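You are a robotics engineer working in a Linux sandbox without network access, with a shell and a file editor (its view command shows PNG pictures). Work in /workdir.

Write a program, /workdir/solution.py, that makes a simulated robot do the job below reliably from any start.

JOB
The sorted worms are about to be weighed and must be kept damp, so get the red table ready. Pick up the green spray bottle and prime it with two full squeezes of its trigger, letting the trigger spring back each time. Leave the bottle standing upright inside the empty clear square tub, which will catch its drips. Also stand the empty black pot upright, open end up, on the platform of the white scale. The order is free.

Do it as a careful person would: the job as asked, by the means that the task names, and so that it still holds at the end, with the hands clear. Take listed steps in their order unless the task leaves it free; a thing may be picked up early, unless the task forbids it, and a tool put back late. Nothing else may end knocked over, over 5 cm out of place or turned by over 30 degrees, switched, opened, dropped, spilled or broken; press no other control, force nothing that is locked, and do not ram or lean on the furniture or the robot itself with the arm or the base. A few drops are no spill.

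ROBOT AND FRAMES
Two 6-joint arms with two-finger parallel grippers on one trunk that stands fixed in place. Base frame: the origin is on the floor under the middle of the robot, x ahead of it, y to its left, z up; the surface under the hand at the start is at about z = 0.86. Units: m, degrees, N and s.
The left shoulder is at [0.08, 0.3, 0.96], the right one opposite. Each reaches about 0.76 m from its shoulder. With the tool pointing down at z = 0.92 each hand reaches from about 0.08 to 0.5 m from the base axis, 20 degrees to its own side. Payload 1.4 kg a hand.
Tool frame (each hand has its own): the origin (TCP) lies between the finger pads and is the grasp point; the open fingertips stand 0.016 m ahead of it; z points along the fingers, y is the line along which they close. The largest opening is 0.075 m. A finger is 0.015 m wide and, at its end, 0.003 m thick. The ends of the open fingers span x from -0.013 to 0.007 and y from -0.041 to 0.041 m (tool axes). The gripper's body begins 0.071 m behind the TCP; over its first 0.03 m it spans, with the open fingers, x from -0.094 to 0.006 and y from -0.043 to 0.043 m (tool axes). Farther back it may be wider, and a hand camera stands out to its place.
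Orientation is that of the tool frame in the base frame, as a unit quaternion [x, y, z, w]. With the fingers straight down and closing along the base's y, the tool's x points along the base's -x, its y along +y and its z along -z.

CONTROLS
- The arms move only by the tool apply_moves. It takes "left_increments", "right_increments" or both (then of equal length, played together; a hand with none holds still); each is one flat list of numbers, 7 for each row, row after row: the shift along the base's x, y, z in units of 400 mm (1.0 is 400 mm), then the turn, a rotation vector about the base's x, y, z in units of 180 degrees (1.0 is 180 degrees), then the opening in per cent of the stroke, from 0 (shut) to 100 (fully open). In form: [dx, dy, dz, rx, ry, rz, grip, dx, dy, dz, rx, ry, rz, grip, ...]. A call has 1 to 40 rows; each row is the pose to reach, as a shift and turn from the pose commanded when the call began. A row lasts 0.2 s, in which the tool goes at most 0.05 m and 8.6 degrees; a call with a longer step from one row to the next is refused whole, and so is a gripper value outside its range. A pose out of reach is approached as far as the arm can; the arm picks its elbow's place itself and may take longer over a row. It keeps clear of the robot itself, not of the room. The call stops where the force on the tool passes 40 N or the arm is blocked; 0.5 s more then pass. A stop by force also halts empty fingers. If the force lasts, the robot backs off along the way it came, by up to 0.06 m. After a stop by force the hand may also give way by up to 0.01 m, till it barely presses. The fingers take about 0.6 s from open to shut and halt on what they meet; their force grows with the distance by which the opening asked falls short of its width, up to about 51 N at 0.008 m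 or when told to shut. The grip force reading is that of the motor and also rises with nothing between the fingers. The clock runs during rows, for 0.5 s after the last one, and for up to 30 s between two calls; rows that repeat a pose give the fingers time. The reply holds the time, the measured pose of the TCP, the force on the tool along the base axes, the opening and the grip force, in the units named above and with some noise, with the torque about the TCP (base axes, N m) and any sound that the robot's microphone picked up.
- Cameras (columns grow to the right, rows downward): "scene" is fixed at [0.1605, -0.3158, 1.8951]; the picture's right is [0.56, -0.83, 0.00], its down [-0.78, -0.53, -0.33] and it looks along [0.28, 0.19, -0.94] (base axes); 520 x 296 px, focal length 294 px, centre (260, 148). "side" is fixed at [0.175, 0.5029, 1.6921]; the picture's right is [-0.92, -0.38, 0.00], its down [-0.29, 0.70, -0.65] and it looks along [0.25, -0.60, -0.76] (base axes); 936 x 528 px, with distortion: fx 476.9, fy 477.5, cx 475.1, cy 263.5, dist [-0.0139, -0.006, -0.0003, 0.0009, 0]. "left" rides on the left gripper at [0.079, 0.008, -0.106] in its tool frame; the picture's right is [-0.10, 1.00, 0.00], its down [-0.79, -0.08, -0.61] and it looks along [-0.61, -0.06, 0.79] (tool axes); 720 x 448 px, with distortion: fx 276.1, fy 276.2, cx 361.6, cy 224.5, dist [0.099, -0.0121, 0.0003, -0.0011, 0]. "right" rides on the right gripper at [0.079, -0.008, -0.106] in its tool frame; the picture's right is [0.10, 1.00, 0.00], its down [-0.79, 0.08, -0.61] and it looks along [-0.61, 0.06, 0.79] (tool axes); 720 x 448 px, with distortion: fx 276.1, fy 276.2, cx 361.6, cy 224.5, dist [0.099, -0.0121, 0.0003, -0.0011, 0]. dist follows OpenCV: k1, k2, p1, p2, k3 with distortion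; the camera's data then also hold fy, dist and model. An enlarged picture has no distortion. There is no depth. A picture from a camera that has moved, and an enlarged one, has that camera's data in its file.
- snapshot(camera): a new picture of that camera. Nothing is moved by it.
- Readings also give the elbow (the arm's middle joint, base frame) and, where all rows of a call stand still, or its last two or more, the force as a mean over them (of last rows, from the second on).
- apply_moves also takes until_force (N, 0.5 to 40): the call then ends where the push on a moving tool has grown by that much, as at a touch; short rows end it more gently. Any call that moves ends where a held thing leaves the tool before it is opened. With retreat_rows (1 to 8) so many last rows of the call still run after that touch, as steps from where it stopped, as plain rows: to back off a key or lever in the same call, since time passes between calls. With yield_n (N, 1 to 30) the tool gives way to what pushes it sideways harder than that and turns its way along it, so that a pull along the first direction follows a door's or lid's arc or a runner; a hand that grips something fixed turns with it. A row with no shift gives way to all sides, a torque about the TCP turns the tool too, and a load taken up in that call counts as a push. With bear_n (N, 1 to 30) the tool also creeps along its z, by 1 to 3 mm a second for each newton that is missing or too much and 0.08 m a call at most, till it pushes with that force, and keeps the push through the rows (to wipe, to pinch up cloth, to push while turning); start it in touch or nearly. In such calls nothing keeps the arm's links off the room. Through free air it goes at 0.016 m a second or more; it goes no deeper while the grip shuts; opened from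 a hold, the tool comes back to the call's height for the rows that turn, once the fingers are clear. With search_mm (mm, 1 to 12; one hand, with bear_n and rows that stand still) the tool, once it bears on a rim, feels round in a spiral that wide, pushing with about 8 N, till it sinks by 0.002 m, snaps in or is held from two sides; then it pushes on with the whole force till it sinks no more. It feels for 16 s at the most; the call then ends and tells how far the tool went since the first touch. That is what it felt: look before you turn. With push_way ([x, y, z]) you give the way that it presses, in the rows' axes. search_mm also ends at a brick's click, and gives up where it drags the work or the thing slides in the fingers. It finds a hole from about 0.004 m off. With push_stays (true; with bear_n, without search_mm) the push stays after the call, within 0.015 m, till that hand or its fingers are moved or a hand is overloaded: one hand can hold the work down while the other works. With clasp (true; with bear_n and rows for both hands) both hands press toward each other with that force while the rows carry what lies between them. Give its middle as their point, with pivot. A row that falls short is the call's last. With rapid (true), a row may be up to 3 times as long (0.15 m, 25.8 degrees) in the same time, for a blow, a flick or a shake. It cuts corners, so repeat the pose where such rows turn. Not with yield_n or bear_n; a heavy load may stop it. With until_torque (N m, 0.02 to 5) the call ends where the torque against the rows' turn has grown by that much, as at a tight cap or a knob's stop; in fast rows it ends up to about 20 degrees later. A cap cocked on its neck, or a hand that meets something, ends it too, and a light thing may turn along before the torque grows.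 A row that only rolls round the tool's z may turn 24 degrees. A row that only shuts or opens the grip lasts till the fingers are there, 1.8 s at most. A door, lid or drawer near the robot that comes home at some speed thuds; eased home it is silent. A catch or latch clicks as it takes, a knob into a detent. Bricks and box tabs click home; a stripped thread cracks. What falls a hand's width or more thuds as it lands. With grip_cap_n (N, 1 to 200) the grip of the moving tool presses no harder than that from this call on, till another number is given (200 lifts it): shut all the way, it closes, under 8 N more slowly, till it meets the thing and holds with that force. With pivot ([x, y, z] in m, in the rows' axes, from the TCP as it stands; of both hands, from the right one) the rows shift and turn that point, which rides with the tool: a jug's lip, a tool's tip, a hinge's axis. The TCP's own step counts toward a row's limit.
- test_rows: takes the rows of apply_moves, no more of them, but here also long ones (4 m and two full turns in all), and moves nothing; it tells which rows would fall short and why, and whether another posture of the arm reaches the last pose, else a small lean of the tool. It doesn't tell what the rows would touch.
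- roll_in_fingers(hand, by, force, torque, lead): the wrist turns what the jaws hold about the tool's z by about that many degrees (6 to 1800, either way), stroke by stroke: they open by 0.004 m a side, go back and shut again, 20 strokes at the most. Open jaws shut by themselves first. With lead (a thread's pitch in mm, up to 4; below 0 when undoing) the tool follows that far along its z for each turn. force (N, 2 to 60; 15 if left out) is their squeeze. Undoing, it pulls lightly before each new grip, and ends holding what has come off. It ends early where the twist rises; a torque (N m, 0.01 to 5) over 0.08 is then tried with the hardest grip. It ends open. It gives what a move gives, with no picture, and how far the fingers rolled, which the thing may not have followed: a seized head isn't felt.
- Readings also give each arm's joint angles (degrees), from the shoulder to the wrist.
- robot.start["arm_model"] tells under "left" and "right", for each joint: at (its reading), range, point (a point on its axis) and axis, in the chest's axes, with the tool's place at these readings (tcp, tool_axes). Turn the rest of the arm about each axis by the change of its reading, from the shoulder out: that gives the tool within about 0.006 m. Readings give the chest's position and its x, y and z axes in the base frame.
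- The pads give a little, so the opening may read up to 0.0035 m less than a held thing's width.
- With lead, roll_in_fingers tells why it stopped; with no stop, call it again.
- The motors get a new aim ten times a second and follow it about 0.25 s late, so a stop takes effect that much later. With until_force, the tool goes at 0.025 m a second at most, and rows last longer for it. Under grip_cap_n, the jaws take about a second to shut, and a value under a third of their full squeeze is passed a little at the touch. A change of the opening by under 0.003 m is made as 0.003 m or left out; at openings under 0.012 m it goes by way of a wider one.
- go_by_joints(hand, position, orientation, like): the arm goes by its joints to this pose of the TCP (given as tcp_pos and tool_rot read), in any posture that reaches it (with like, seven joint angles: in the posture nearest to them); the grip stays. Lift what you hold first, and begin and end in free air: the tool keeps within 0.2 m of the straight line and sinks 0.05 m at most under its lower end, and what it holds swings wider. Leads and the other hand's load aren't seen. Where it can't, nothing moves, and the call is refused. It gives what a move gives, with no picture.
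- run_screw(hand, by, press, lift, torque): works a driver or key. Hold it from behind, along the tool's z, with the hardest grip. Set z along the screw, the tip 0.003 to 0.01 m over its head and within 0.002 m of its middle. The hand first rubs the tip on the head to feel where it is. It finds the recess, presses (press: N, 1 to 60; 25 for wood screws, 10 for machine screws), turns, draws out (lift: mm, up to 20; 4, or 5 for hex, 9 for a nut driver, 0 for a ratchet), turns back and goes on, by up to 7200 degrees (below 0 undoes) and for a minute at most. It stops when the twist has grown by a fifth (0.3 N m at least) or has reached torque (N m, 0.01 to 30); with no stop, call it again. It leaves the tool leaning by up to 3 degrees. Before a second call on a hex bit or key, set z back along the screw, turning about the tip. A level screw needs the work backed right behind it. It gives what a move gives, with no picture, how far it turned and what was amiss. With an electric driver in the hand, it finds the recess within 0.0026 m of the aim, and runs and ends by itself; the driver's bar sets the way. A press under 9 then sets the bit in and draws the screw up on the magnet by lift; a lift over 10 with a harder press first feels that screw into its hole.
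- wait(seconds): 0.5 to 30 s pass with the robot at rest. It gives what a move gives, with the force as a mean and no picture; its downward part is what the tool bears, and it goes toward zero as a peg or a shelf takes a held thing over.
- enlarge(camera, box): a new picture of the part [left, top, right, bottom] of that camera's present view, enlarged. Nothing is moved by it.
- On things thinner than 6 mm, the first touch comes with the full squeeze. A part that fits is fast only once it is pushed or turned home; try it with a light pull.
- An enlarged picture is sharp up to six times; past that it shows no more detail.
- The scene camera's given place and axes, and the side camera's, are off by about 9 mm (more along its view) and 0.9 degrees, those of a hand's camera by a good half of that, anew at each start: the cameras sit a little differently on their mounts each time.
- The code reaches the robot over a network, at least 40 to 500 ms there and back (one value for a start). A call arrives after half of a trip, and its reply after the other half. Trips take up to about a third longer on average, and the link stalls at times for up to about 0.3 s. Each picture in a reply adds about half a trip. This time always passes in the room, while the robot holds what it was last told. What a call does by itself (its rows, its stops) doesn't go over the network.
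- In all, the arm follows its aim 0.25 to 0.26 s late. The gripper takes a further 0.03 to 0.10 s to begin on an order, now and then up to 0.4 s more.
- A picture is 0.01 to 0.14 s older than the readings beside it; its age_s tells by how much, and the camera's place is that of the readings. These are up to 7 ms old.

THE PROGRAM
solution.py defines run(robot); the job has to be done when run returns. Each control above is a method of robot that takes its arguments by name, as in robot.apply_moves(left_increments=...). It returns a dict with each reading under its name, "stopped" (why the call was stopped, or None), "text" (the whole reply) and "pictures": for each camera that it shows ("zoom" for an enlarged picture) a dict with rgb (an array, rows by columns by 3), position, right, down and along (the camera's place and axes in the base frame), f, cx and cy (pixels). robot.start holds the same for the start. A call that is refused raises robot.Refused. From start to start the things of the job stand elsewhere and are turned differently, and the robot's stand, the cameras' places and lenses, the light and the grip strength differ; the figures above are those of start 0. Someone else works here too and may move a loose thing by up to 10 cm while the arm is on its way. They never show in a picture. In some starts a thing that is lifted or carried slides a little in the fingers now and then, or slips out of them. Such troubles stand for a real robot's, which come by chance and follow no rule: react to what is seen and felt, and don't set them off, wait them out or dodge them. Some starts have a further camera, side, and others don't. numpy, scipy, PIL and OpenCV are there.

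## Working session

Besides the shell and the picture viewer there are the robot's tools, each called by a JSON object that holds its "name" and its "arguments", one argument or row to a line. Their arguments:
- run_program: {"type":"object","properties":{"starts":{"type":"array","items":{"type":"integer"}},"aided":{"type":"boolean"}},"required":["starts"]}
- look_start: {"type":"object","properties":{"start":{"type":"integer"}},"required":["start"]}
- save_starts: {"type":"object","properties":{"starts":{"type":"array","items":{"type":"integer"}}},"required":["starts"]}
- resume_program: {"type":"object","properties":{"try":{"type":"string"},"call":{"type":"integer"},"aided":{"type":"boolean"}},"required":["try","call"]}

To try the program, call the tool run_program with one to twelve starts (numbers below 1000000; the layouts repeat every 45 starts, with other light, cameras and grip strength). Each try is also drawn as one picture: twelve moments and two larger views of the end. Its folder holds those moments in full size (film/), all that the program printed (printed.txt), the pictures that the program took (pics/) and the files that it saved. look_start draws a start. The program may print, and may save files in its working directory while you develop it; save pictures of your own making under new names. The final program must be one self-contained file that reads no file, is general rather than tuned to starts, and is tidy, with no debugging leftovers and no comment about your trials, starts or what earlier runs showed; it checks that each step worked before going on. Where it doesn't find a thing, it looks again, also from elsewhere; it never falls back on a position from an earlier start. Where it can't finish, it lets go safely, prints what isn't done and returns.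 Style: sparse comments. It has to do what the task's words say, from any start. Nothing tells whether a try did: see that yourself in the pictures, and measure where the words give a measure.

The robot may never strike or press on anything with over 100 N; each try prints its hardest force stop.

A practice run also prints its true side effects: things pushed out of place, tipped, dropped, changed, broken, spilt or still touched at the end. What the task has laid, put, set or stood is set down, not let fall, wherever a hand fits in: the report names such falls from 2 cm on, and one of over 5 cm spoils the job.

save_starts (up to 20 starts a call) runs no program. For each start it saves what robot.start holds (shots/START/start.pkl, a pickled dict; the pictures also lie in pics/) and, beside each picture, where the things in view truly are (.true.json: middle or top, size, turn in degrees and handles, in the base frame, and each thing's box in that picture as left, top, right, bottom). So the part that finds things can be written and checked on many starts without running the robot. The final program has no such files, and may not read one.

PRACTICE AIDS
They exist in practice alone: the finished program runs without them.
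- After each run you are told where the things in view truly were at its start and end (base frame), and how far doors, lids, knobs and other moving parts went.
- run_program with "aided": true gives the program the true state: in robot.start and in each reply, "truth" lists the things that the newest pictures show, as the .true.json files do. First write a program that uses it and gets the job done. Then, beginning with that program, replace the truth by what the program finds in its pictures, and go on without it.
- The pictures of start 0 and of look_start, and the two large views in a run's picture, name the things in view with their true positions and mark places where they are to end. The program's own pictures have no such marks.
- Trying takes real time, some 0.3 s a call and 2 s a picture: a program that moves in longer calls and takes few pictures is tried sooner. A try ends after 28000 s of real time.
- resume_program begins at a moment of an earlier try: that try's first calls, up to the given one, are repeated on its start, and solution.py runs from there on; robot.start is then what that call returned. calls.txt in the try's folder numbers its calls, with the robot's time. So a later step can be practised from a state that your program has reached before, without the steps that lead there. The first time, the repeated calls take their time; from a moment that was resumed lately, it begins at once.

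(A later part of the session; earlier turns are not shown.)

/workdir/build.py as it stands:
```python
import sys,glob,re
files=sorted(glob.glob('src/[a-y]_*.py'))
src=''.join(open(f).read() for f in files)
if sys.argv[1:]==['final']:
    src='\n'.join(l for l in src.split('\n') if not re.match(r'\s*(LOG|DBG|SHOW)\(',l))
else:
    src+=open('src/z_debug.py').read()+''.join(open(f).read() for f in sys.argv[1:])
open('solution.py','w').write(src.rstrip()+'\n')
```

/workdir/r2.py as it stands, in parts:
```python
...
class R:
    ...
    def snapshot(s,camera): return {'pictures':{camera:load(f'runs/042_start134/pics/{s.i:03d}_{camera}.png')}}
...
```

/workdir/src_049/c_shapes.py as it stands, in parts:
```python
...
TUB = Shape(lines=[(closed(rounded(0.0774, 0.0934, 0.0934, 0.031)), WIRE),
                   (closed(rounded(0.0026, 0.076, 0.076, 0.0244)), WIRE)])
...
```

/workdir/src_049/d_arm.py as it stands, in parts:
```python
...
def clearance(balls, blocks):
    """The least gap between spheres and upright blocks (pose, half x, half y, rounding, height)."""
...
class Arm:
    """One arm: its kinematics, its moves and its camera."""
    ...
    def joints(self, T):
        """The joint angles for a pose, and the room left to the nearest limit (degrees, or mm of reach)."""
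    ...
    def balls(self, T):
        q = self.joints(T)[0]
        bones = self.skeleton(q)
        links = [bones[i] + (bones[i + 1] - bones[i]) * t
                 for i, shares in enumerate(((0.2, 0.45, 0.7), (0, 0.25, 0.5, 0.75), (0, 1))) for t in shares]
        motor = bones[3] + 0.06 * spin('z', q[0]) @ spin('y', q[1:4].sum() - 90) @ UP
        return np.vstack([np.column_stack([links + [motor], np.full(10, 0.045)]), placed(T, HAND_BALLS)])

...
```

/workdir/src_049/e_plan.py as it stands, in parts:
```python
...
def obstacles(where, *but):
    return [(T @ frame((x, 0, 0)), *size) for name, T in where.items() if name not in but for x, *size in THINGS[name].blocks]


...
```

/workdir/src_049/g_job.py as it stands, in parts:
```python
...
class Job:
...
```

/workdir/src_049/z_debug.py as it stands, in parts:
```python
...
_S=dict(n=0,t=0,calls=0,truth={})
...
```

{"name": "run_program", "arguments": {
  "starts": [158,159,160,161,162,163,164,165,166,167,168,169]
}}

```text
start 158: the program ran to its end; ended at 342 s after 225 calls; force stops 0; side effects: none; picture: runs/049_start158/film.png
truly, at the start (base frame, m): water mister middle [0.701, -0.066, 0.972], turned 26.0 degrees; water mister trigger middle [0.674, -0.079, 1.04], turned to -0.0 degrees (shut 0.0, open 20.0); weigh tub top [0.491, -0.31, 0.864], turned 57.0 degrees; black pot middle [0.563, 0.388, 0.936], turned 52.0 degrees; scale platform top [0.697, 0.138, 0.889], turned 103.0 degrees; clear weighing tub middle [0.491, -0.31, 0.899], turned 57.0 degrees
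truly, at the end (base frame, m): water mister middle [0.502, -0.311, 0.976], turned -139.0 degrees; water mister trigger middle [0.526, -0.291, 1.044], turned to -0.0 degrees (shut 0.0, open 20.0); weigh tub top [0.491, -0.31, 0.864], turned 57.0 degrees; black pot middle [0.7, 0.135, 0.966], turned 8.0 degrees; scale platform top [0.697, 0.138, 0.889], turned 103.0 degrees
truly, parts that move: water mister trigger turns from 0 (shut) to 20 (open) degrees: -0 at the start, -0 to 20 on the way, -0 at the end; scale power key slides from 0 (shut) to 2 (open) mm: -0 at the start, -0 to -0 on the way, -0 at the end; small lamp turns from -30 (shut) to 30 (open) degrees: 0 at the start, 0 to 0 on the way, 0 at the end; tare key slides from 0 (shut) to 2 (open) mm: -0 at the start, -0 to -0 on the way, -0 at the end; small lamp knob turns from 0 (shut) to 90 (open) degrees: 90 at the start, 90 to 90 on the way, 90 at the end
The job is done.

start 159: the program ran to its end; ended at 278 s after 183 calls; force stops 0; side effects: none; picture: runs/049_start159/film.png
truly, at the start (base frame, m): water mister middle [0.716, -0.118, 0.972], turned -83.0 degrees; water mister trigger middle [0.712, -0.087, 1.04], turned to -0.0 degrees (shut 0.0, open 20.0); weigh tub top [0.554, -0.337, 0.864], turned 157.0 degrees; black pot middle [0.571, 0.321, 0.936], turned 171.0 degrees; scale platform top [0.628, 0.069, 0.889], turned -93.0 degrees; scale power key middle [0.54, 0.155, 0.882], slid to -0.0 (shut 0.0, open 0.002); clear weighing tub middle [0.554, -0.337, 0.899], turned 157.0 degrees; scale middle [0.605, 0.071, 0.875], turned -93.0 degrees; tare key middle [0.532, -0.007, 0.882], slid to -0.0 (shut 0.0, open 0.002)
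truly, at the end (base frame, m): water mister middle [0.566, -0.327, 0.976], turned -140.0 degrees; water mister trigger middle [0.59, -0.307, 1.044], turned to -0.0 degrees (shut 0.0, open 20.0); black pot middle [0.626, 0.075, 0.966], turned 132.0 degrees; scale platform top [0.628, 0.069, 0.889], turned -93.0 degrees
truly, parts that move: water mister trigger turns from 0 (shut) to 20 (open) degrees: -0 at the start, -0 to 20 on the way, -0 at the end; scale power key slides from 0 (shut) to 2 (open) mm: -0 at the start, -0 to -0 on the way, -0 at the end; tare key slides from 0 (shut) to 2 (open) mm: -0 at the start, -0 to -0 on the way, -0 at the end; small lamp turns from -30 (shut) to 30 (open) degrees: 0 at the start, 0 to 0 on the way, 0 at the end; small lamp knob turns from 0 (shut) to 90 (open) degrees: 90 at the start, 90 to 90 on the way, 90 at the end
The job is done.

start 160: the program ran to its end; ended at 203 s after 143 calls; force stops 0; side effects: none; picture: runs/049_start160/film.png
truly, at the start (base frame, m): water mister middle [0.684, -0.154, 0.972], turned -162.0 degrees; water mister trigger middle [0.713, -0.145, 1.04], turned to -0.0 degrees (shut 0.0, open 20.0); weigh tub top [0.498, -0.21, 0.864], turned 95.0 degrees; black pot middle [0.51, 0.307, 0.936], turned 91.0 degrees; scale platform top [0.663, 0.053, 0.889], turned 1.0 degrees; clear weighing tub middle [0.498, -0.21, 0.899], turned 95.0 degrees; scale power key middle [0.584, -0.041, 0.882], slid to -0.0 (shut 0.0, open 0.002); scale middle [0.663, 0.03, 0.875], turned 1.0 degrees
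truly, at the end (base frame, m): water mister middle [0.513, -0.214, 0.976], turned -120.0 degrees; water mister trigger middle [0.528, -0.187, 1.044], turned to -0.0 degrees (shut 0.0, open 20.0); weigh tub top [0.498, -0.21, 0.864], turned 95.0 degrees; black pot middle [0.667, 0.05, 0.966], turned 62.0 degrees
truly, parts that move: water mister trigger turns from 0 (shut) to 20 (open) degrees: -0 at the start, -0 to 20 on the way, -0 at the end; scale power key slides from 0 (shut) to 2 (open) mm: -0 at the start, -0 to -0 on the way, -0 at the end; tare key slides from 0 (shut) to 2 (open) mm: -0 at the start, -0 to -0 on the way, -0 at the end; small lamp turns from -30 (shut) to 30 (open) degrees: 0 at the start, 0 to 0 on the way, 0 at the end
The job is done.

start 161: the program ran to its end; ended at 300 s after 181 calls; force stops 0; side effects: none; picture: runs/049_start161/film.png
truly, at the start (base frame, m): water mister middle [0.702, -0.102, 0.972], turned 72.0 degrees; water mister trigger middle [0.693, -0.131, 1.04], turned to -0.0 degrees (shut 0.0, open 20.0); weigh tub top [0.475, -0.166, 0.864], turned -103.0 degrees; black pot middle [0.481, 0.362, 0.936], turned -99.0 degrees; scale platform top [0.663, 0.07, 0.889], turned -90.0 degrees; clear weighing tub middle [0.475, -0.166, 0.899], turned -103.0 degrees; scale power key middle [0.57, 0.151, 0.882], slid to -0.0 (shut 0.0, open 0.002); tare key middle [0.57, -0.011, 0.882], slid to -0.0 (shut 0.0, open 0.002); scale middle [0.639, 0.07, 0.875], turned -90.0 degrees
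truly, at the end (base frame, m): water mister middle [0.482, -0.167, 0.976], turned -119.0 degrees; water mister trigger middle [0.497, -0.141, 1.044], turned to -0.0 degrees (shut 0.0, open 20.0); weigh tub top [0.475, -0.166, 0.864], turned -103.0 degrees; black pot middle [0.665, 0.067, 0.966], turned -180.0 degrees; scale platform top [0.663, 0.07, 0.889], turned -90.0 degrees
truly, parts that move: water mister trigger turns from 0 (shut) to 20 (open) degrees: -0 at the start, -0 to 20 on the way, -0 at the end; scale power key slides from 0 (shut) to 2 (open) mm: -0 at the start, -0 to -0 on the way, -0 at the end; tare key slides from 0 (shut) to 2 (open) mm: -0 at the start, -0 to -0 on the way, -0 at the end; small lamp turns from -30 (shut) to 30 (open) degrees: 0 at the start, 0 to 0 on the way, 0 at the end
The job is done.

start 162: the program ran to its end; ended at 362 s after 209 calls; force stops 0; side effects: none; picture: runs/049_start162/film.png
truly, at the start (base frame, m): water mister middle [0.713, -0.106, 0.972], turned 124.0 degrees; water mister trigger middle [0.73, -0.131, 1.04], turned to -0.0 degrees (shut 0.0, open 20.0); weigh tub top [0.459, -0.298, 0.864], turned 70.0 degrees; black pot middle [0.486, 0.284, 0.936], turned 98.0 degrees; scale platform top [0.453, 0.05, 0.889], turned 41.0 degrees; clear weighing tub middle [0.459, -0.298, 0.899], turned 70.0 degrees; scale power key middle [0.452, -0.073, 0.882], slid to -0.0 (shut 0.0, open 0.002); scale middle [0.469, 0.032, 0.875], turned 41.0 degrees; tare key middle [0.575, 0.034, 0.882], slid to -0.0 (shut 0.0, open 0.002)
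truly, at the end (base frame, m): water mister middle [0.442, -0.313, 0.976], turned -149.0 degrees; water mister trigger middle [0.469, -0.298, 1.044], turned to -0.0 degrees (shut 0.0, open 20.0); weigh tub top [0.442, -0.293, 0.864], turned 73.0 degrees; black pot middle [0.451, 0.046, 0.966], turned 81.0 degrees; scale platform top [0.453, 0.05, 0.889], turned 41.0 degrees
truly, parts that move: water mister trigger turns from 0 (shut) to 20 (open) degrees: -0 at the start, -0 to 20 on the way, -0 at the end; scale power key slides from 0 (shut) to 2 (open) mm: -0 at the start, -0 to -0 on the way, -0 at the end; tare key slides from 0 (shut) to 2 (open) mm: -0 at the start, -0 to -0 on the way, -0 at the end; small lamp turns from -30 (shut) to 30 (open) degrees: 0 at the start, 0 to 0 on the way, 0 at the end
Setback: the left camera does not see the pot where it was
The job is done.

start 163: the program ran to its end; ended at 230 s after 156 calls; force stops 0; side effects: none; picture: runs/049_start163/film.png
truly, at the start (base frame, m): water mister middle [0.743, -0.183, 0.972], turned -132.0 degrees; water mister trigger middle [0.763, -0.16, 1.04], turned to -0.0 degrees (shut 0.0, open 20.0); weigh tub top [0.438, -0.255, 0.864], turned 132.0 degrees; black pot middle [0.432, 0.173, 0.936], turned -151.0 degrees; scale platform top [0.684, 0.007, 0.889], turned 170.0 degrees; clear weighing tub middle [0.438, -0.255, 0.899], turned 132.0 degrees; tare key middle [0.621, 0.112, 0.882], slid to -0.0 (shut 0.0, open 0.002)
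truly, at the end (base frame, m): water mister middle [0.451, -0.249, 0.976], turned -138.0 degrees; water mister trigger middle [0.474, -0.229, 1.044], turned to -0.0 degrees (shut 0.0, open 20.0); weigh tub top [0.438, -0.255, 0.864], turned 132.0 degrees; black pot middle [0.685, 0.002, 0.966], turned 167.0 degrees
truly, parts that move: water mister trigger turns from 0 (shut) to 20 (open) degrees: -0 at the start, -0 to 20 on the way, -0 at the end; tare key slides from 0 (shut) to 2 (open) mm: -0 at the start, -0 to -0 on the way, -0 at the end; scale power key slides from 0 (shut) to 2 (open) mm: -0 at the start, -0 to -0 on the way, -0 at the end; small lamp turns from -30 (shut) to 30 (open) degrees: 0 at the start, 0 to 0 on the way, 0 at the end; small lamp knob turns from 0 (shut) to 90 (open) degrees: 90 at the start, 90 to 90 on the way, 90 at the end
The job is done.

start 164: the program ran to its end; ended at 305 s after 179 calls; force stops 0; side effects: none; picture: runs/049_start164/film.png
truly, at the start (base frame, m): water mister middle [0.683, -0.037, 0.972], turned -71.0 degrees; water mister trigger middle [0.673, -0.008, 1.04], turned to -0.0 degrees (shut 0.0, open 20.0); weigh tub top [0.465, -0.206, 0.864], turned 30.0 degrees; black pot middle [0.543, 0.331, 0.936], turned -85.0 degrees; scale platform top [0.461, 0.095, 0.889], turned 86.0 degrees; clear weighing tub middle [0.465, -0.206, 0.899], turned 30.0 degrees; scale middle [0.484, 0.093, 0.875], turned 86.0 degrees; tare key middle [0.559, 0.169, 0.882], slid to -0.0 (shut 0.0, open 0.002); scale power key middle [0.547, 0.007, 0.882], slid to -0.0 (shut 0.0, open 0.002)
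truly, at the end (base frame, m): water mister middle [0.463, -0.193, 0.976], turned -128.0 degrees; water mister trigger middle [0.482, -0.169, 1.044], turned to -0.0 degrees (shut 0.0, open 20.0); black pot middle [0.466, 0.092, 0.966], turned -102.0 degrees; scale platform top [0.461, 0.095, 0.889], turned 86.0 degrees
truly, parts that move: water mister trigger turns from 0 (shut) to 20 (open) degrees: -0 at the start, -0 to 20 on the way, -0 at the end; tare key slides from 0 (shut) to 2 (open) mm: -0 at the start, -0 to -0 on the way, -0 at the end; scale power key slides from 0 (shut) to 2 (open) mm: -0 at the start, -0 to -0 on the way, -0 at the end; small lamp turns from -30 (shut) to 30 (open) degrees: 0 at the start, 0 to 0 on the way, 0 at the end; big lamp turns from -30 (shut) to 30 (open) degrees: -0 at the start, -0 to -0 on the way, -0 at the end; small lamp knob turns from 0 (shut) to 90 (open) degrees: 90 at the start, 90 to 90 on the way, 90 at the end
The job is done.

start 165: the program ran to its end; ended at 393 s after 203 calls; force stops 0; side effects: none; picture: runs/049_start165/film.png
truly, at the start (base frame, m): water mister middle [0.703, -0.164, 0.972], turned -9.0 degrees; water mister trigger middle [0.672, -0.159, 1.04], turned to -0.0 degrees (shut 0.0, open 20.0); weigh tub top [0.502, -0.342, 0.864], turned 119.0 degrees; black pot middle [0.397, 0.256, 0.936], turned 176.0 degrees; scale platform top [0.474, -0.001, 0.889], turned 33.0 degrees; clear weighing tub middle [0.502, -0.342, 0.899], turned 119.0 degrees; scale middle [0.487, -0.021, 0.875], turned 33.0 degrees; scale power key middle [0.457, -0.122, 0.882], slid to -0.0 (shut 0.0, open 0.002)
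truly, at the end (base frame, m): water mister middle [0.521, -0.349, 0.976], turned -149.0 degrees; water mister trigger middle [0.547, -0.333, 1.044], turned to -0.0 degrees (shut 0.0, open 20.0); weigh tub top [0.503, -0.342, 0.864], turned 119.0 degrees; black pot middle [0.47, 0.001, 0.966], turned 123.0 degrees
truly, parts that move: water mister trigger turns from 0 (shut) to 20 (open) degrees: -0 at the start, -0 to 20 on the way, -0 at the end; scale power key slides from 0 (shut) to 2 (open) mm: -0 at the start, -0 to -0 on the way, -0 at the end; tare key slides from 0 (shut) to 2 (open) mm: -0 at the start, -0 to -0 on the way, -0 at the end; small lamp turns from -30 (shut) to 30 (open) degrees: 0 at the start, 0 to 0 on the way, 0 at the end; big lamp turns from -30 (shut) to 30 (open) degrees: -0 at the start, -0 to -0 on the way, -0 at the end; small lamp knob turns from 0 (shut) to 90 (open) degrees: 90 at the start, 90 to 90 on the way, 90 at the end
The job is done.

start 166: the program ran to its end; ended at 345 s after 183 calls; force stops 0; side effects: none; picture: runs/049_start166/film.png
truly, at the start (base frame, m): water mister middle [0.711, -0.038, 0.972], turned 161.0 degrees; water mister trigger middle [0.74, -0.047, 1.04], turned to -0.0 degrees (shut 0.0, open 20.0); weigh tub top [0.523, -0.24, 0.864], turned 1.0 degrees; black pot middle [0.617, 0.332, 0.936], turned 166.0 degrees; scale platform top [0.5, 0.068, 0.889], turned 89.0 degrees; clear weighing tub middle [0.523, -0.24, 0.899], turned 1.0 degrees; tare key middle [0.593, 0.148, 0.882], slid to -0.0 (shut 0.0, open 0.002); scale middle [0.523, 0.068, 0.875], turned 89.0 degrees; scale power key middle [0.591, -0.014, 0.882], slid to -0.0 (shut 0.0, open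 0.002)
truly, at the end (base frame, m): water mister middle [0.529, -0.221, 0.976], turned -128.0 degrees; water mister trigger middle [0.548, -0.197, 1.044], turned to -0.0 degrees (shut 0.0, open 20.0); weigh tub top [0.524, -0.24, 0.864], turned 1.0 degrees; black pot middle [0.501, 0.068, 0.966], turned 141.0 degrees
truly, parts that move: water mister trigger turns from 0 (shut) to 20 (open) degrees: -0 at the start, -0 to 20 on the way, -0 at the end; tare key slides from 0 (shut) to 2 (open) mm: -0 at the start, -0 to -0 on the way, -0 at the end; scale power key slides from 0 (shut) to 2 (open) mm: -0 at the start, -0 to -0 on the way, -0 at the end; small lamp turns from -30 (shut) to 30 (open) degrees: 0 at the start, 0 to 0 on the way, 0 at the end; small lamp knob turns from 0 (shut) to 90 (open) degrees: 90 at the start, 90 to 90 on the way, 90 at the end
The job is done.

start 167: the program ran to its end; ended at 305 s after 208 calls; force stops 0; side effects: none; picture: runs/049_start167/film.png
truly, at the start (base frame, m): water mister middle [0.674, -0.184, 0.972], turned -170.0 degrees; water mister trigger middle [0.705, -0.178, 1.04], turned to -0.0 degrees (shut 0.0, open 20.0); weigh tub top [0.487, -0.412, 0.864], turned 104.0 degrees; black pot middle [0.451, 0.339, 0.936], turned -137.0 degrees; scale platform top [0.76, 0.011, 0.889], turned -83.0 degrees; clear weighing tub middle [0.487, -0.412, 0.899], turned 104.0 degrees; tare key middle [0.679, -0.081, 0.882], slid to -0.0 (shut 0.0, open 0.002); scale power key middle [0.658, 0.079, 0.882], slid to -0.0 (shut 0.0, open 0.002); scale middle [0.737, 0.008, 0.875], turned -83.0 degrees
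truly, at the end (base frame, m): water mister middle [0.498, -0.404, 0.976], turned -150.0 degrees; water mister trigger middle [0.524, -0.389, 1.044], turned to -0.0 degrees (shut 0.0, open 20.0); weigh tub top [0.488, -0.412, 0.864], turned 104.0 degrees; black pot middle [0.757, -0.001, 0.966], turned -170.0 degrees
truly, parts that move: water mister trigger turns from 0 (shut) to 20 (open) degrees: -0 at the start, -0 to 20 on the way, -0 at the end; tare key slides from 0 (shut) to 2 (open) mm: -0 at the start, -0 to -0 on the way, -0 at the end; scale power key slides from 0 (shut) to 2 (open) mm: -0 at the start, -0 to -0 on the way, -0 at the end; small lamp turns from -30 (shut) to 30 (open) degrees: 0 at the start, 0 to 0 on the way, 0 at the end; small lamp knob turns from 0 (shut) to 90 (open) degrees: 90 at the start, 90 to 90 on the way, 90 at the end
Setback: stopped in row 6 (left hand): the held thing left the tool; the commanded pose is now the measured one
The job is done.

start 168: the program ran to its end; ended at 321 s after 239 calls; force stops 0; side effects: none; picture: runs/049_start168/film.png
truly, at the start (base frame, m): water mister middle [0.713, -0.105, 0.972], turned -88.0 degrees; water mister trigger middle [0.712, -0.074, 1.04], turned to -0.0 degrees (shut 0.0, open 20.0); weigh tub top [0.581, -0.291, 0.864], turned 97.0 degrees; black pot middle [0.487, 0.367, 0.936], turned 109.0 degrees; scale platform top [0.682, 0.053, 0.889], turned 179.0 degrees; clear weighing tub middle [0.581, -0.291, 0.899], turned 97.0 degrees; tare key middle [0.602, 0.146, 0.882], slid to -0.0 (shut 0.0, open 0.002); scale middle [0.682, 0.076, 0.875], turned 179.0 degrees
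truly, at the end (base frame, m): water mister middle [0.59, -0.284, 0.976], turned -128.0 degrees; water mister trigger middle [0.609, -0.26, 1.044], turned to -0.0 degrees (shut 0.0, open 20.0); weigh tub top [0.581, -0.291, 0.864], turned 96.0 degrees; black pot middle [0.69, 0.054, 0.966], turned 34.0 degrees
truly, parts that move: water mister trigger turns from 0 (shut) to 20 (open) degrees: -0 at the start, -0 to 20 on the way, -0 at the end; tare key slides from 0 (shut) to 2 (open) mm: -0 at the start, -0 to -0 on the way, -0 at the end; scale power key slides from 0 (shut) to 2 (open) mm: -0 at the start, -0 to -0 on the way, -0 at the end; small lamp turns from -30 (shut) to 30 (open) degrees: 0 at the start, 0 to 0 on the way, 0 at the end
Setback: the left camera does not see the pot where it was
Setback: stopped in row 6 (left hand): the held thing left the tool; the commanded pose is now the measured one
The job is done.

start 169: the program ran to its end; ended at 307 s after 205 calls; force stops 0; side effects: none; picture: runs/049_start169/film.png
truly, at the start (base frame, m): water mister middle [0.828, -0.16, 0.972], turned -157.0 degrees; water mister trigger middle [0.856, -0.148, 1.04], turned to -0.0 degrees (shut 0.0, open 20.0); weigh tub top [0.569, -0.282, 0.864], turned 174.0 degrees; black pot middle [0.437, 0.264, 0.936], turned 100.0 degrees; scale platform top [0.763, 0.108, 0.889], turned 27.0 degrees; clear weighing tub middle [0.569, -0.282, 0.899], turned 174.0 degrees
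truly, at the end (base frame, m): water mister middle [0.571, -0.278, 0.976], turned -128.0 degrees; water mister trigger middle [0.59, -0.254, 1.044], turned to -0.0 degrees (shut 0.0, open 20.0); weigh tub top [0.569, -0.282, 0.864], turned 174.0 degrees; black pot middle [0.775, 0.105, 0.966], turned 78.0 degrees
truly, parts that move: water mister trigger turns from 0 (shut) to 20 (open) degrees: -0 at the start, -0 to 20 on the way, -0 at the end; scale power key slides from 0 (shut) to 2 (open) mm: -0 at the start, -0 to -0 on the way, -0 at the end; tare key slides from 0 (shut) to 2 (open) mm: -0 at the start, -0 to -0 on the way, -0 at the end; small lamp turns from -30 (shut) to 30 (open) degrees: 0 at the start, 0 to 0 on the way, 0 at the end
The job is done.
```

View /workdir/runs/049_start162/film.png

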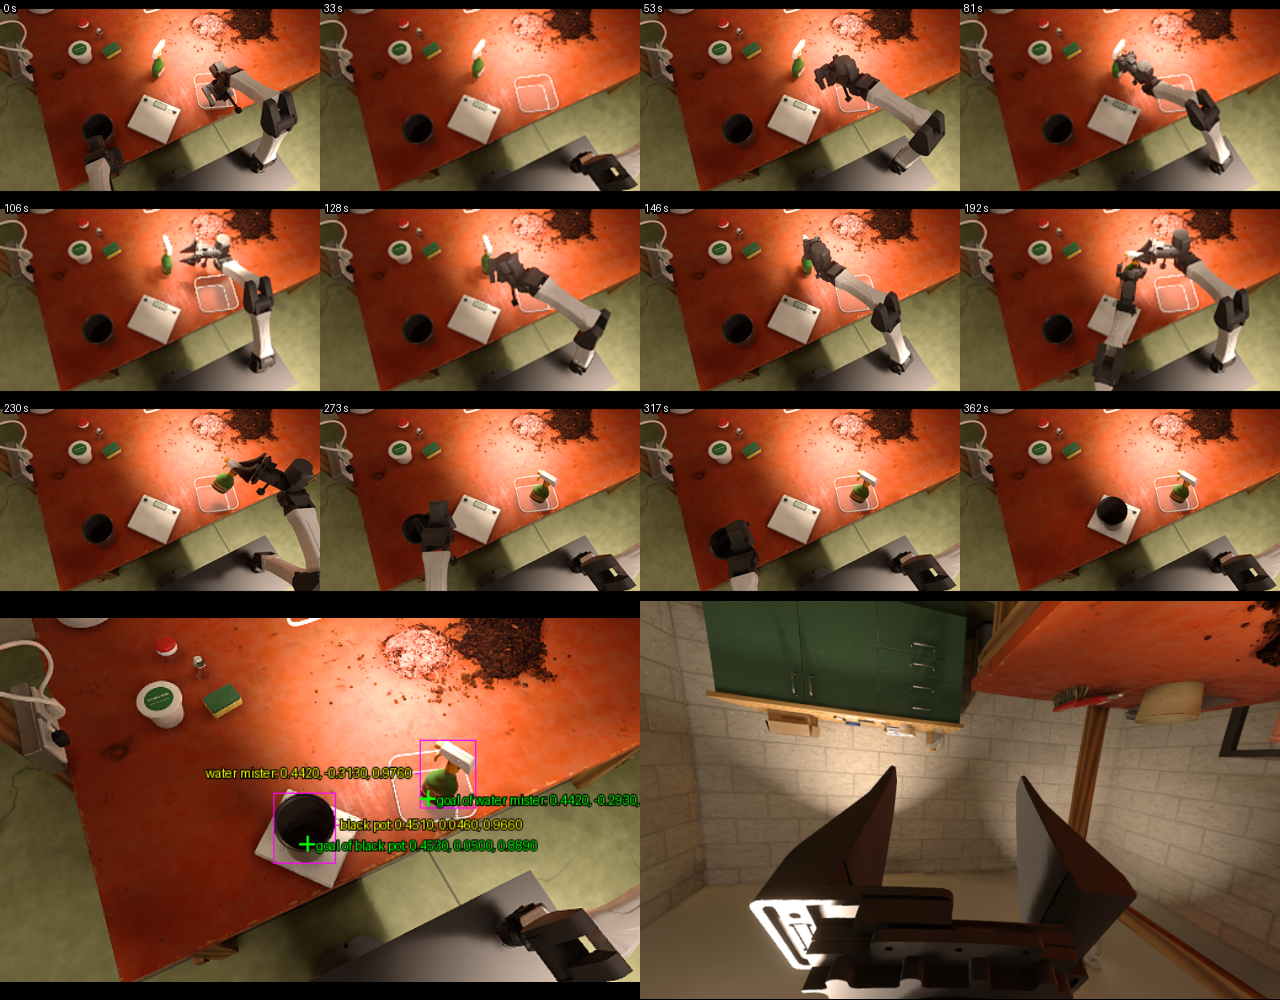

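View /workdir/runs/049_start168/film.png

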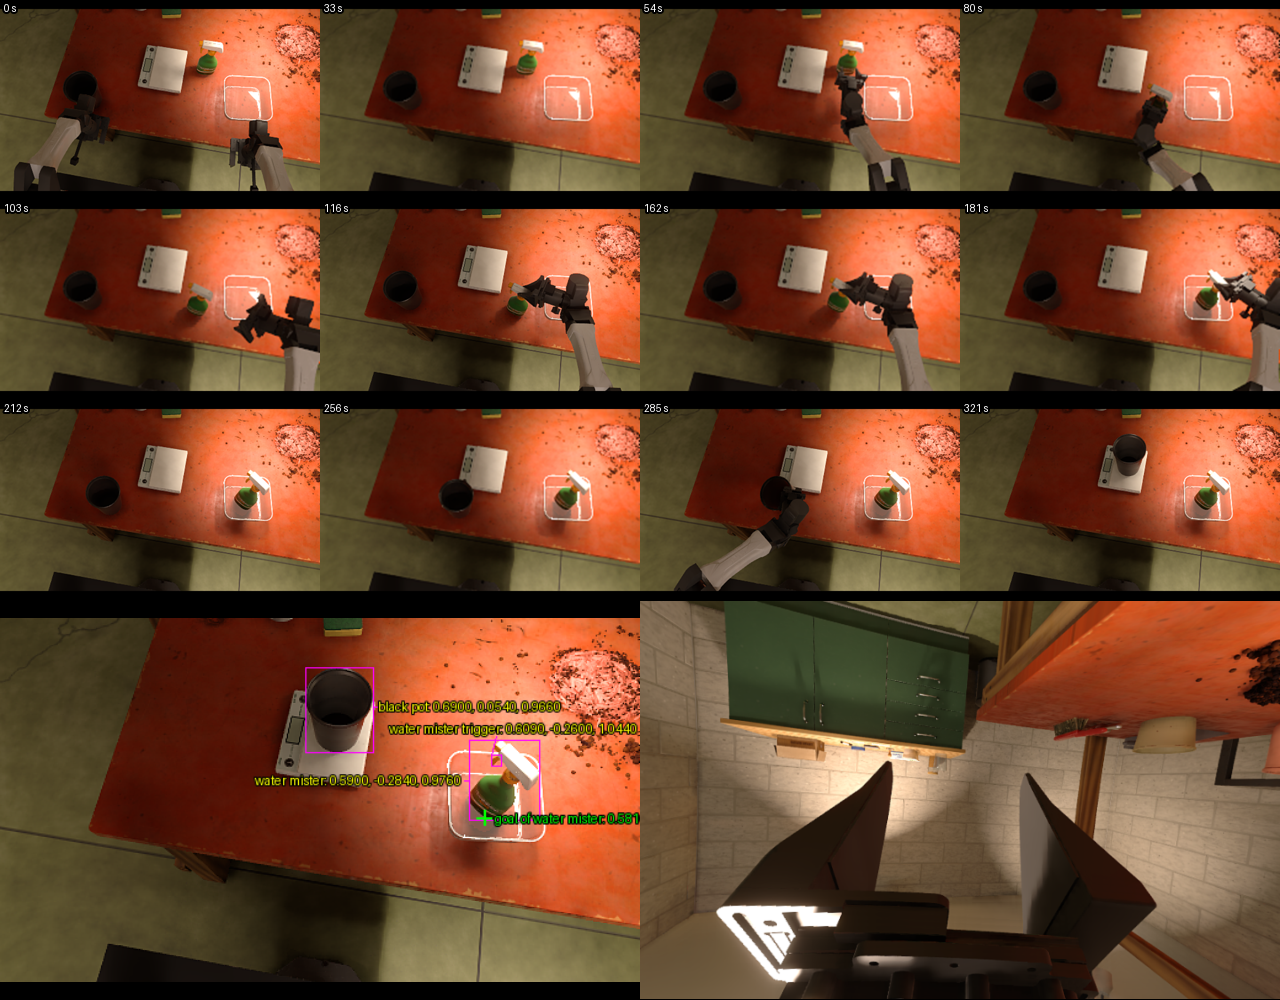

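```bash
cd /workdir; cat mp.py; ls runs/049_start162/pics | grep -E "left.png" | tr '\n' ' '; echo; ls runs/049_start168/pics | grep -E "left.png" | tr '\n' ' '
```

```text
import sys,glob,cv2,numpy as np
run=sys.argv[1]; ids=[int(i) for i in sys.argv[2].split(',')]; cols=int(sys.argv[3]) if len(sys.argv)>3 else 3
ims=[]
for i in ids:
    f=glob.glob(f'runs/{run}/pics/{i:03d}_*.png')[0]; im=cv2.imread(f)
    if 'left' in f or 'right' in f: im=im[::-1,::-1]
    im=cv2.resize((255*(im/255)**.7).astype(np.uint8),(500,312),interpolation=cv2.INTER_AREA); cv2.putText(im,f.split('/')[-1],(4,18),0,.6,(0,255,255),2); ims.append(im)
while len(ims)%cols: ims.append(ims[0]*0)
cv2.imwrite('view/m.jpg',np.vstack([np.hstack(ims[i:i+cols]) for i in range(0,len(ims),cols)]))
000_left.png 004_left.png 107_left.png 110_left.png 114_left.png 125_left.png 130_left.png 171_left.png 177_left.png 190_left.png 196_left.png 200_left.png 202_left.png 205_left.png 211_left.png 219_left.png 
000_left.png 004_left.png 099_left.png 102_left.png 104_left.png 112_left.png 114_left.png 159_left.png 173_left.png 179_left.png 183_left.png 187_left.png 189_left.png 191_left.png 218_left.png 224_left.png 228_left.png 230_left.png 233_left.png 239_left.png 247_left.png 
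```

```bash
cd /workdir && python3 mp.py 049_start162 171,177,190,196 2 && cp view/m.jpg view/a.jpg && python3 mp.py 049_start168 159,173 2 && python3 -c "
import cv2,numpy as np
cv2.imwrite('view/m.jpg',np.vstack([cv2.imread('view/a.jpg'),cv2.imread('view/m.jpg')]))"; grep -n "" runs/049_start162/calls.txt | sed -n 135,175p | awk '{printf "%s %s %s; ",$1,$2,$4}'
```

```text
135:135 259.7 enlarge; 136:136 260.4 enlarge; 137:137 261.3 enlarge; 138:138 262.1 enlarge; 139:139 262.6 snapshot; 140:140 263.9 enlarge; 141:141 264.8 enlarge; 142:142 265.9 enlarge; 143:143 266.8 enlarge; 144:144 271.8 apply_moves; 145:145 272.1 snapshot; 146:146 273.1 snapshot; 147:147 273.6 enlarge; 148:148 274.2 snapshot; 149:149 274.6 enlarge; 150:150 278.1 apply_moves; 151:151 278.5 snapshot; 152:152 284.8 apply_moves; 153:153 285.2 snapshot; 154:154 286.2 enlarge; 155:155 286.9 enlarge; 156:156 287.7 enlarge; 157:157 288.6 enlarge; 158:158 289.1 snapshot; 159:159 290.5 enlarge; 160:160 291.3 enlarge; 161:161 292.3 enlarge; 162:162 293.2 enlarge; 163:163 297.6 apply_moves; 164:164 298.0 snapshot; 165:165 298.9 snapshot; 166:166 299.4 enlarge; 167:167 300.0 snapshot; 168:168 300.5 enlarge; 169:169 303.9 apply_moves; 170:170 304.2 snapshot; 171:171 306.1 apply_moves; 172:172 308.3 apply_moves; 173:173 309.6 apply_moves; 174:174 309.9 snapshot; 175:175 312.4 apply_moves; 
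```

View /workdir/view/m.jpg

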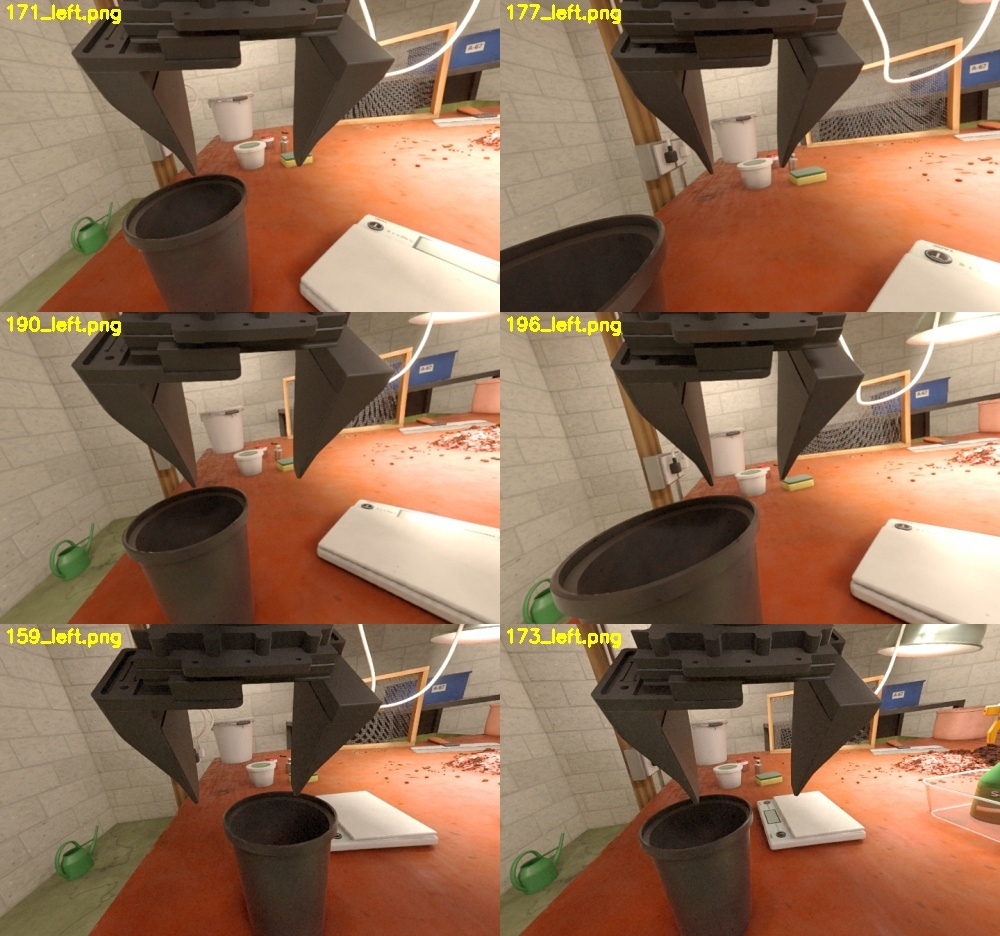

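```bash
cd /workdir && cat > x_tub.py <<'E'

_send=Arm.send; _tub=[None]
def send(self,rows):
    job=_S['job']; blocks=obstacles({'tub':job.where['tub']}); names='u1 u2 u3 e f1 f2 f3 w1 w2 motor wristm cam rod1 rod2 r r r r f f f f f f'.split()
    best=min((clearance(b[None],blocks),k,names[i]) for k,T in enumerate(rows) for i,b in enumerate(self.balls(T)))
    _send(self,rows)
    if self.hand=='right' and best[0]<0.04 and job.squeezes<2:
        r=self.robot.snapshot(camera='scene'); t=[t for t in r.get('truth',[]) if t['name'] in('clear weighing tub','weigh tub')]
        print(f"  TUB {_S['t']:.0f}s {sys._getframe(2).f_code.co_name} gap {best[0]*1000:.0f} row {best[1]}/{len(rows)} {best[2]} now {clearance(self.balls(self.pose),blocks)*1000:.0f}",self.joints(rows[best[1]])[0],[x.get('centre') or x.get('top') for x in t][:1])
Arm.send=send
import sys
_ji=Job.__init__
def ji(self,robot): _S['job']=self; _ji(self,robot)
Job.__init__=ji
E
python3 build.py x_tub.py
```

```text
(no output)
```

{"name": "run_program", "arguments": {
  "starts": [162,150,127],
  "aided": true
}}

```text
start 162: the program ran to its end; ended at 450 s after 257 calls; force stops 0; side effects: none; picture: runs/050_start162/film.png
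truly, at the start (base frame, m): water mister middle [0.713, -0.106, 0.972], turned 124.0 degrees; water mister trigger middle [0.73, -0.131, 1.04], turned to -0.0 degrees (shut 0.0, open 20.0); weigh tub top [0.459, -0.298, 0.864], turned 70.0 degrees; black pot middle [0.486, 0.284, 0.936], turned 98.0 degrees; scale platform top [0.453, 0.05, 0.889], turned 41.0 degrees; clear weighing tub middle [0.459, -0.298, 0.899], turned 70.0 degrees; scale power key middle [0.452, -0.073, 0.882], slid to -0.0 (shut 0.0, open 0.002); scale middle [0.469, 0.032, 0.875], turned 41.0 degrees; tare key middle [0.575, 0.034, 0.882], slid to -0.0 (shut 0.0, open 0.002)
truly, at the end (base frame, m): water mister middle [0.449, -0.299, 0.976], turned -150.0 degrees; water mister trigger middle [0.476, -0.284, 1.044], turned to -0.0 degrees (shut 0.0, open 20.0); weigh tub top [0.443, -0.294, 0.864], turned 73.0 degrees; black pot middle [0.455, 0.054, 0.966], turned 68.0 degrees; scale platform top [0.453, 0.05, 0.889], turned 41.0 degrees
truly, parts that move: water mister trigger turns from 0 (shut) to 20 (open) degrees: -0 at the start, -0 to 20 on the way, -0 at the end; scale power key slides from 0 (shut) to 2 (open) mm: -0 at the start, -0 to -0 on the way, -0 at the end; tare key slides from 0 (shut) to 2 (open) mm: -0 at the start, -0 to -0 on the way, -0 at the end; small lamp turns from -30 (shut) to 30 (open) degrees: 0 at the start, 0 to 0 on the way, 0 at the end
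The job is done.

start 150: the program ran to its end; ended at 367 s after 240 calls; force stops 0; side effects: none; picture: runs/050_start150/film.png
truly, at the start (base frame, m): water mister middle [0.696, -0.17, 0.972], turned -67.0 degrees; water mister trigger middle [0.684, -0.142, 1.04], turned to -0.0 degrees (shut 0.0, open 20.0); weigh tub top [0.534, -0.274, 0.864], turned -92.0 degrees; black pot middle [0.484, 0.312, 0.936], turned 21.0 degrees; scale platform top [0.571, 0.023, 0.889], turned 0.0 degrees; clear weighing tub middle [0.534, -0.274, 0.899], turned -92.0 degrees; scale power key middle [0.49, -0.069, 0.882], slid to -0.0 (shut 0.0, open 0.002); scale middle [0.571, 0.0, 0.875], turned 0.0 degrees; tare key middle [0.652, -0.069, 0.882], slid to -0.0 (shut 0.0, open 0.002)
truly, at the end (base frame, m): water mister middle [0.54, -0.279, 0.976], turned -128.0 degrees; water mister trigger middle [0.559, -0.255, 1.044], turned to -0.0 degrees (shut 0.0, open 20.0); weigh tub top [0.534, -0.274, 0.864], turned -92.0 degrees; black pot middle [0.582, 0.014, 0.966], turned 1.0 degrees
truly, parts that move: water mister trigger turns from 0 (shut) to 20 (open) degrees: -0 at the start, -0 to 20 on the way, -0 at the end; scale power key slides from 0 (shut) to 2 (open) mm: -0 at the start, -0 to -0 on the way, -0 at the end; tare key slides from 0 (shut) to 2 (open) mm: -0 at the start, -0 to -0 on the way, -0 at the end; small lamp turns from -30 (shut) to 30 (open) degrees: 0 at the start, 0 to 0 on the way, 0 at the end
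The job is done.

start 127: the program ran to its end; ended at 508 s after 322 calls; force stops 0; side effects: none; picture: runs/050_start127/film.png
truly, at the start (base frame, m): water mister middle [0.717, -0.109, 0.972], turned 26.0 degrees; water mister trigger middle [0.69, -0.122, 1.04], turned to -0.0 degrees (shut 0.0, open 20.0); weigh tub top [0.51, -0.158, 0.864], turned 97.0 degrees; black pot middle [0.447, 0.321, 0.936], turned -153.0 degrees; scale platform top [0.767, 0.089, 0.889], turned 78.0 degrees; clear weighing tub middle [0.51, -0.158, 0.899], turned 97.0 degrees; scale middle [0.79, 0.084, 0.875], turned 78.0 degrees; tare key middle [0.874, 0.149, 0.882], slid to -0.0 (shut 0.0, open 0.002); scale power key middle [0.841, -0.009, 0.882], slid to -0.0 (shut 0.0, open 0.002)
truly, at the end (base frame, m): water mister middle [0.514, -0.2, 0.976], turned -127.0 degrees; water mister trigger middle [0.533, -0.176, 1.044], turned to -0.0 degrees (shut 0.0, open 20.0); weigh tub top [0.503, -0.199, 0.864], turned 83.0 degrees; black pot middle [0.768, 0.085, 0.966], turned -168.0 degrees; scale platform top [0.767, 0.089, 0.889], turned 78.0 degrees
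truly, parts that move: water mister trigger turns from 0 (shut) to 20 (open) degrees: -0 at the start, -0 to 20 on the way, -0 at the end; tare key slides from 0 (shut) to 2 (open) mm: -0 at the start, -0 to -0 on the way, -0 at the end; scale power key slides from 0 (shut) to 2 (open) mm: -0 at the start, -0 to -0 on the way, -0 at the end; small lamp turns from -30 (shut) to 30 (open) degrees: 0 at the start, 0 to 0 on the way, 0 at the end; big lamp turns from -30 (shut) to 30 (open) degrees: -0 at the start, -0 to -0 on the way, -0 at the end; small lamp knob turns from 0 (shut) to 90 (open) degrees: 90 at the start, 90 to 90 on the way, 90 at the end
The job is done.
```

```bash
cd /workdir && cp final_049.py solution.py; for s in 162 150 127; do echo == $s; grep -E "TUB|take|Setback" runs/050_start$s/log.txt | cut -c1-140 | awk '/take pot/{exit} {print}' | awk '{k=$NF $(NF-1) $(NF-2); if ($1!="TUB" || k!=last || $5<12) print; if($1=="TUB") last=k}' | head -36; done
```

```text
== 162
  TUB 22s rise gap -46 row 0/13 f now 170 [ 0.2 25.6 78.9 74.7  0.3 -0.2] [[0.442, -0.294, 0.864]]
51s take bottle right z0.143 a70 p-0
130s take bottle right z0.205 a0 p15
  OUT OF REACH ["left hand out of reach, approached as far as the arm can: row 1 (row 1: the arm can't take that pose from this posture; sho
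Setback: the left hand does not get to its place on the bottle
254s take bottle right z0.205 a0 p15
== 150
  TUB 21s rise gap 38 row 0/13 r now 204 [  0.2   7.3 103.5  69.8   0.   -0.1] [[0.534, -0.274, 0.864]]
48s take bottle right z0.143 a-130 p-0
  TUB 87s travel gap 11 row 0/40 cam now 298 [ 18.2  45.1  68.1 -19.3 -33.6   5.4] [[0.534, -0.274, 0.864]]
126s take bottle right z0.143 a-80 p-0
192s take bottle right z0.205 a0 p15
== 127
  TUB 24s rise gap 34 row 0/13 r now 200 [  0.2   7.4 103.4  69.2  -0.3  -0.1] [[0.51, -0.158, 0.864]]
58s take bottle right z0.143 a130 p-0
  TUB 77s settle gap 10 row 3/4 cam now 12 [ 33.2  49.2  60.1 -17.5 -55.8   1. ] [[0.51, -0.158, 0.864]]
  TUB 82s settle gap -2 row 6/15 cam now 11 [ 29.8  55.3  48.9 -12.5 -52.3   0.8] [[0.512, -0.162, 0.864]]
  TUB 88s settle gap 10 row 0/2 cam now 14 [ 26.3  64.6  33.8  -5.2 -48.5   0.9] [[0.512, -0.162, 0.864]]
  TUB 89s settle gap 9 row 0/2 cam now 13 [ 26.3  64.5  34.3  -5.1 -48.4   1. ] [[0.512, -0.162, 0.864]]
  TUB 92s settle gap 0 row 3/4 cam now 7 [ 25.2  60.2  42.5  -9.  -43.3   1.8] [[0.509, -0.168, 0.864]]
  TUB 94s settle gap -3 row 0/2 cam now 3 [ 25.2  59.3  43.3  -8.  -43.2   2.2] [[0.507, -0.17, 0.864]]
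  TUB 95s settle gap -3 row 0/2 cam now 3 [ 25.3  58.9  43.   -7.4 -43.4   2.1] [[0.507, -0.171, 0.864]]
  TUB 97s settle gap -3 row 0/2 cam now 2 [ 25.4  58.6  42.6  -6.8 -43.7   2.2] [[0.506, -0.171, 0.864]]
  TUB 98s settle gap -2 row 0/2 cam now -1 [ 25.4  58.5  42.   -6.5 -43.9   2.1] [[0.505, -0.172, 0.864]]
  TUB 100s settle gap 1 row 0/2 cam now -1 [ 25.5  58.4  41.4  -7.  -44.    1.9] [[0.505, -0.173, 0.864]]
  TUB 102s settle gap 3 row 0/2 cam now 1 [ 25.5  58.4  40.8  -7.6 -44.2   1.8] [[0.505, -0.173, 0.864]]
  TUB 103s settle gap 4 row 0/2 cam now 3 [ 25.5  58.3  41.   -8.5 -44.3   1.7] [[0.505, -0.173, 0.864]]
  TUB 106s settle gap -3 row 3/4 cam now -4 [ 24.6  54.9  46.2  -9.1 -39.6   3.5] [[0.502, -0.177, 0.864]]
  TUB 107s settle gap -3 row 0/2 cam now -5 [ 24.3  54.7  46.7  -9.5 -39.4   3.6] [[0.502, -0.177, 0.864]]
  TUB 109s settle gap -3 row 0/2 cam now -4 [ 24.1  54.6  47.1  -9.9 -39.3   3.6] [[0.502, -0.178, 0.864]]
  TUB 111s settle gap -6 row 3/4 cam now -6 [ 23.2  52.8  51.  -12.4 -35.2   3. ] [[0.5, -0.184, 0.864]]
  TUB 113s settle gap -9 row 0/2 cam now -9 [ 23.2  52.4  51.9 -12.8 -35.3   2.7] [[0.499, -0.185, 0.864]]
  TUB 116s take gap -9 row 0/3 cam now -9 [ 23.2  52.4  51.9 -12.8 -35.3   2.7] [[0.498, -0.187, 0.864]]
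  TUB 132s travel gap 11 row 0/33 cam now 102 [ 23.6  53.7  50.7 -12.4 -35.2   2.7] [[0.503, -0.199, 0.864]]
169s take bottle right z0.143 a70 p-0
236s take bottle right z0.205 a0 p15
```

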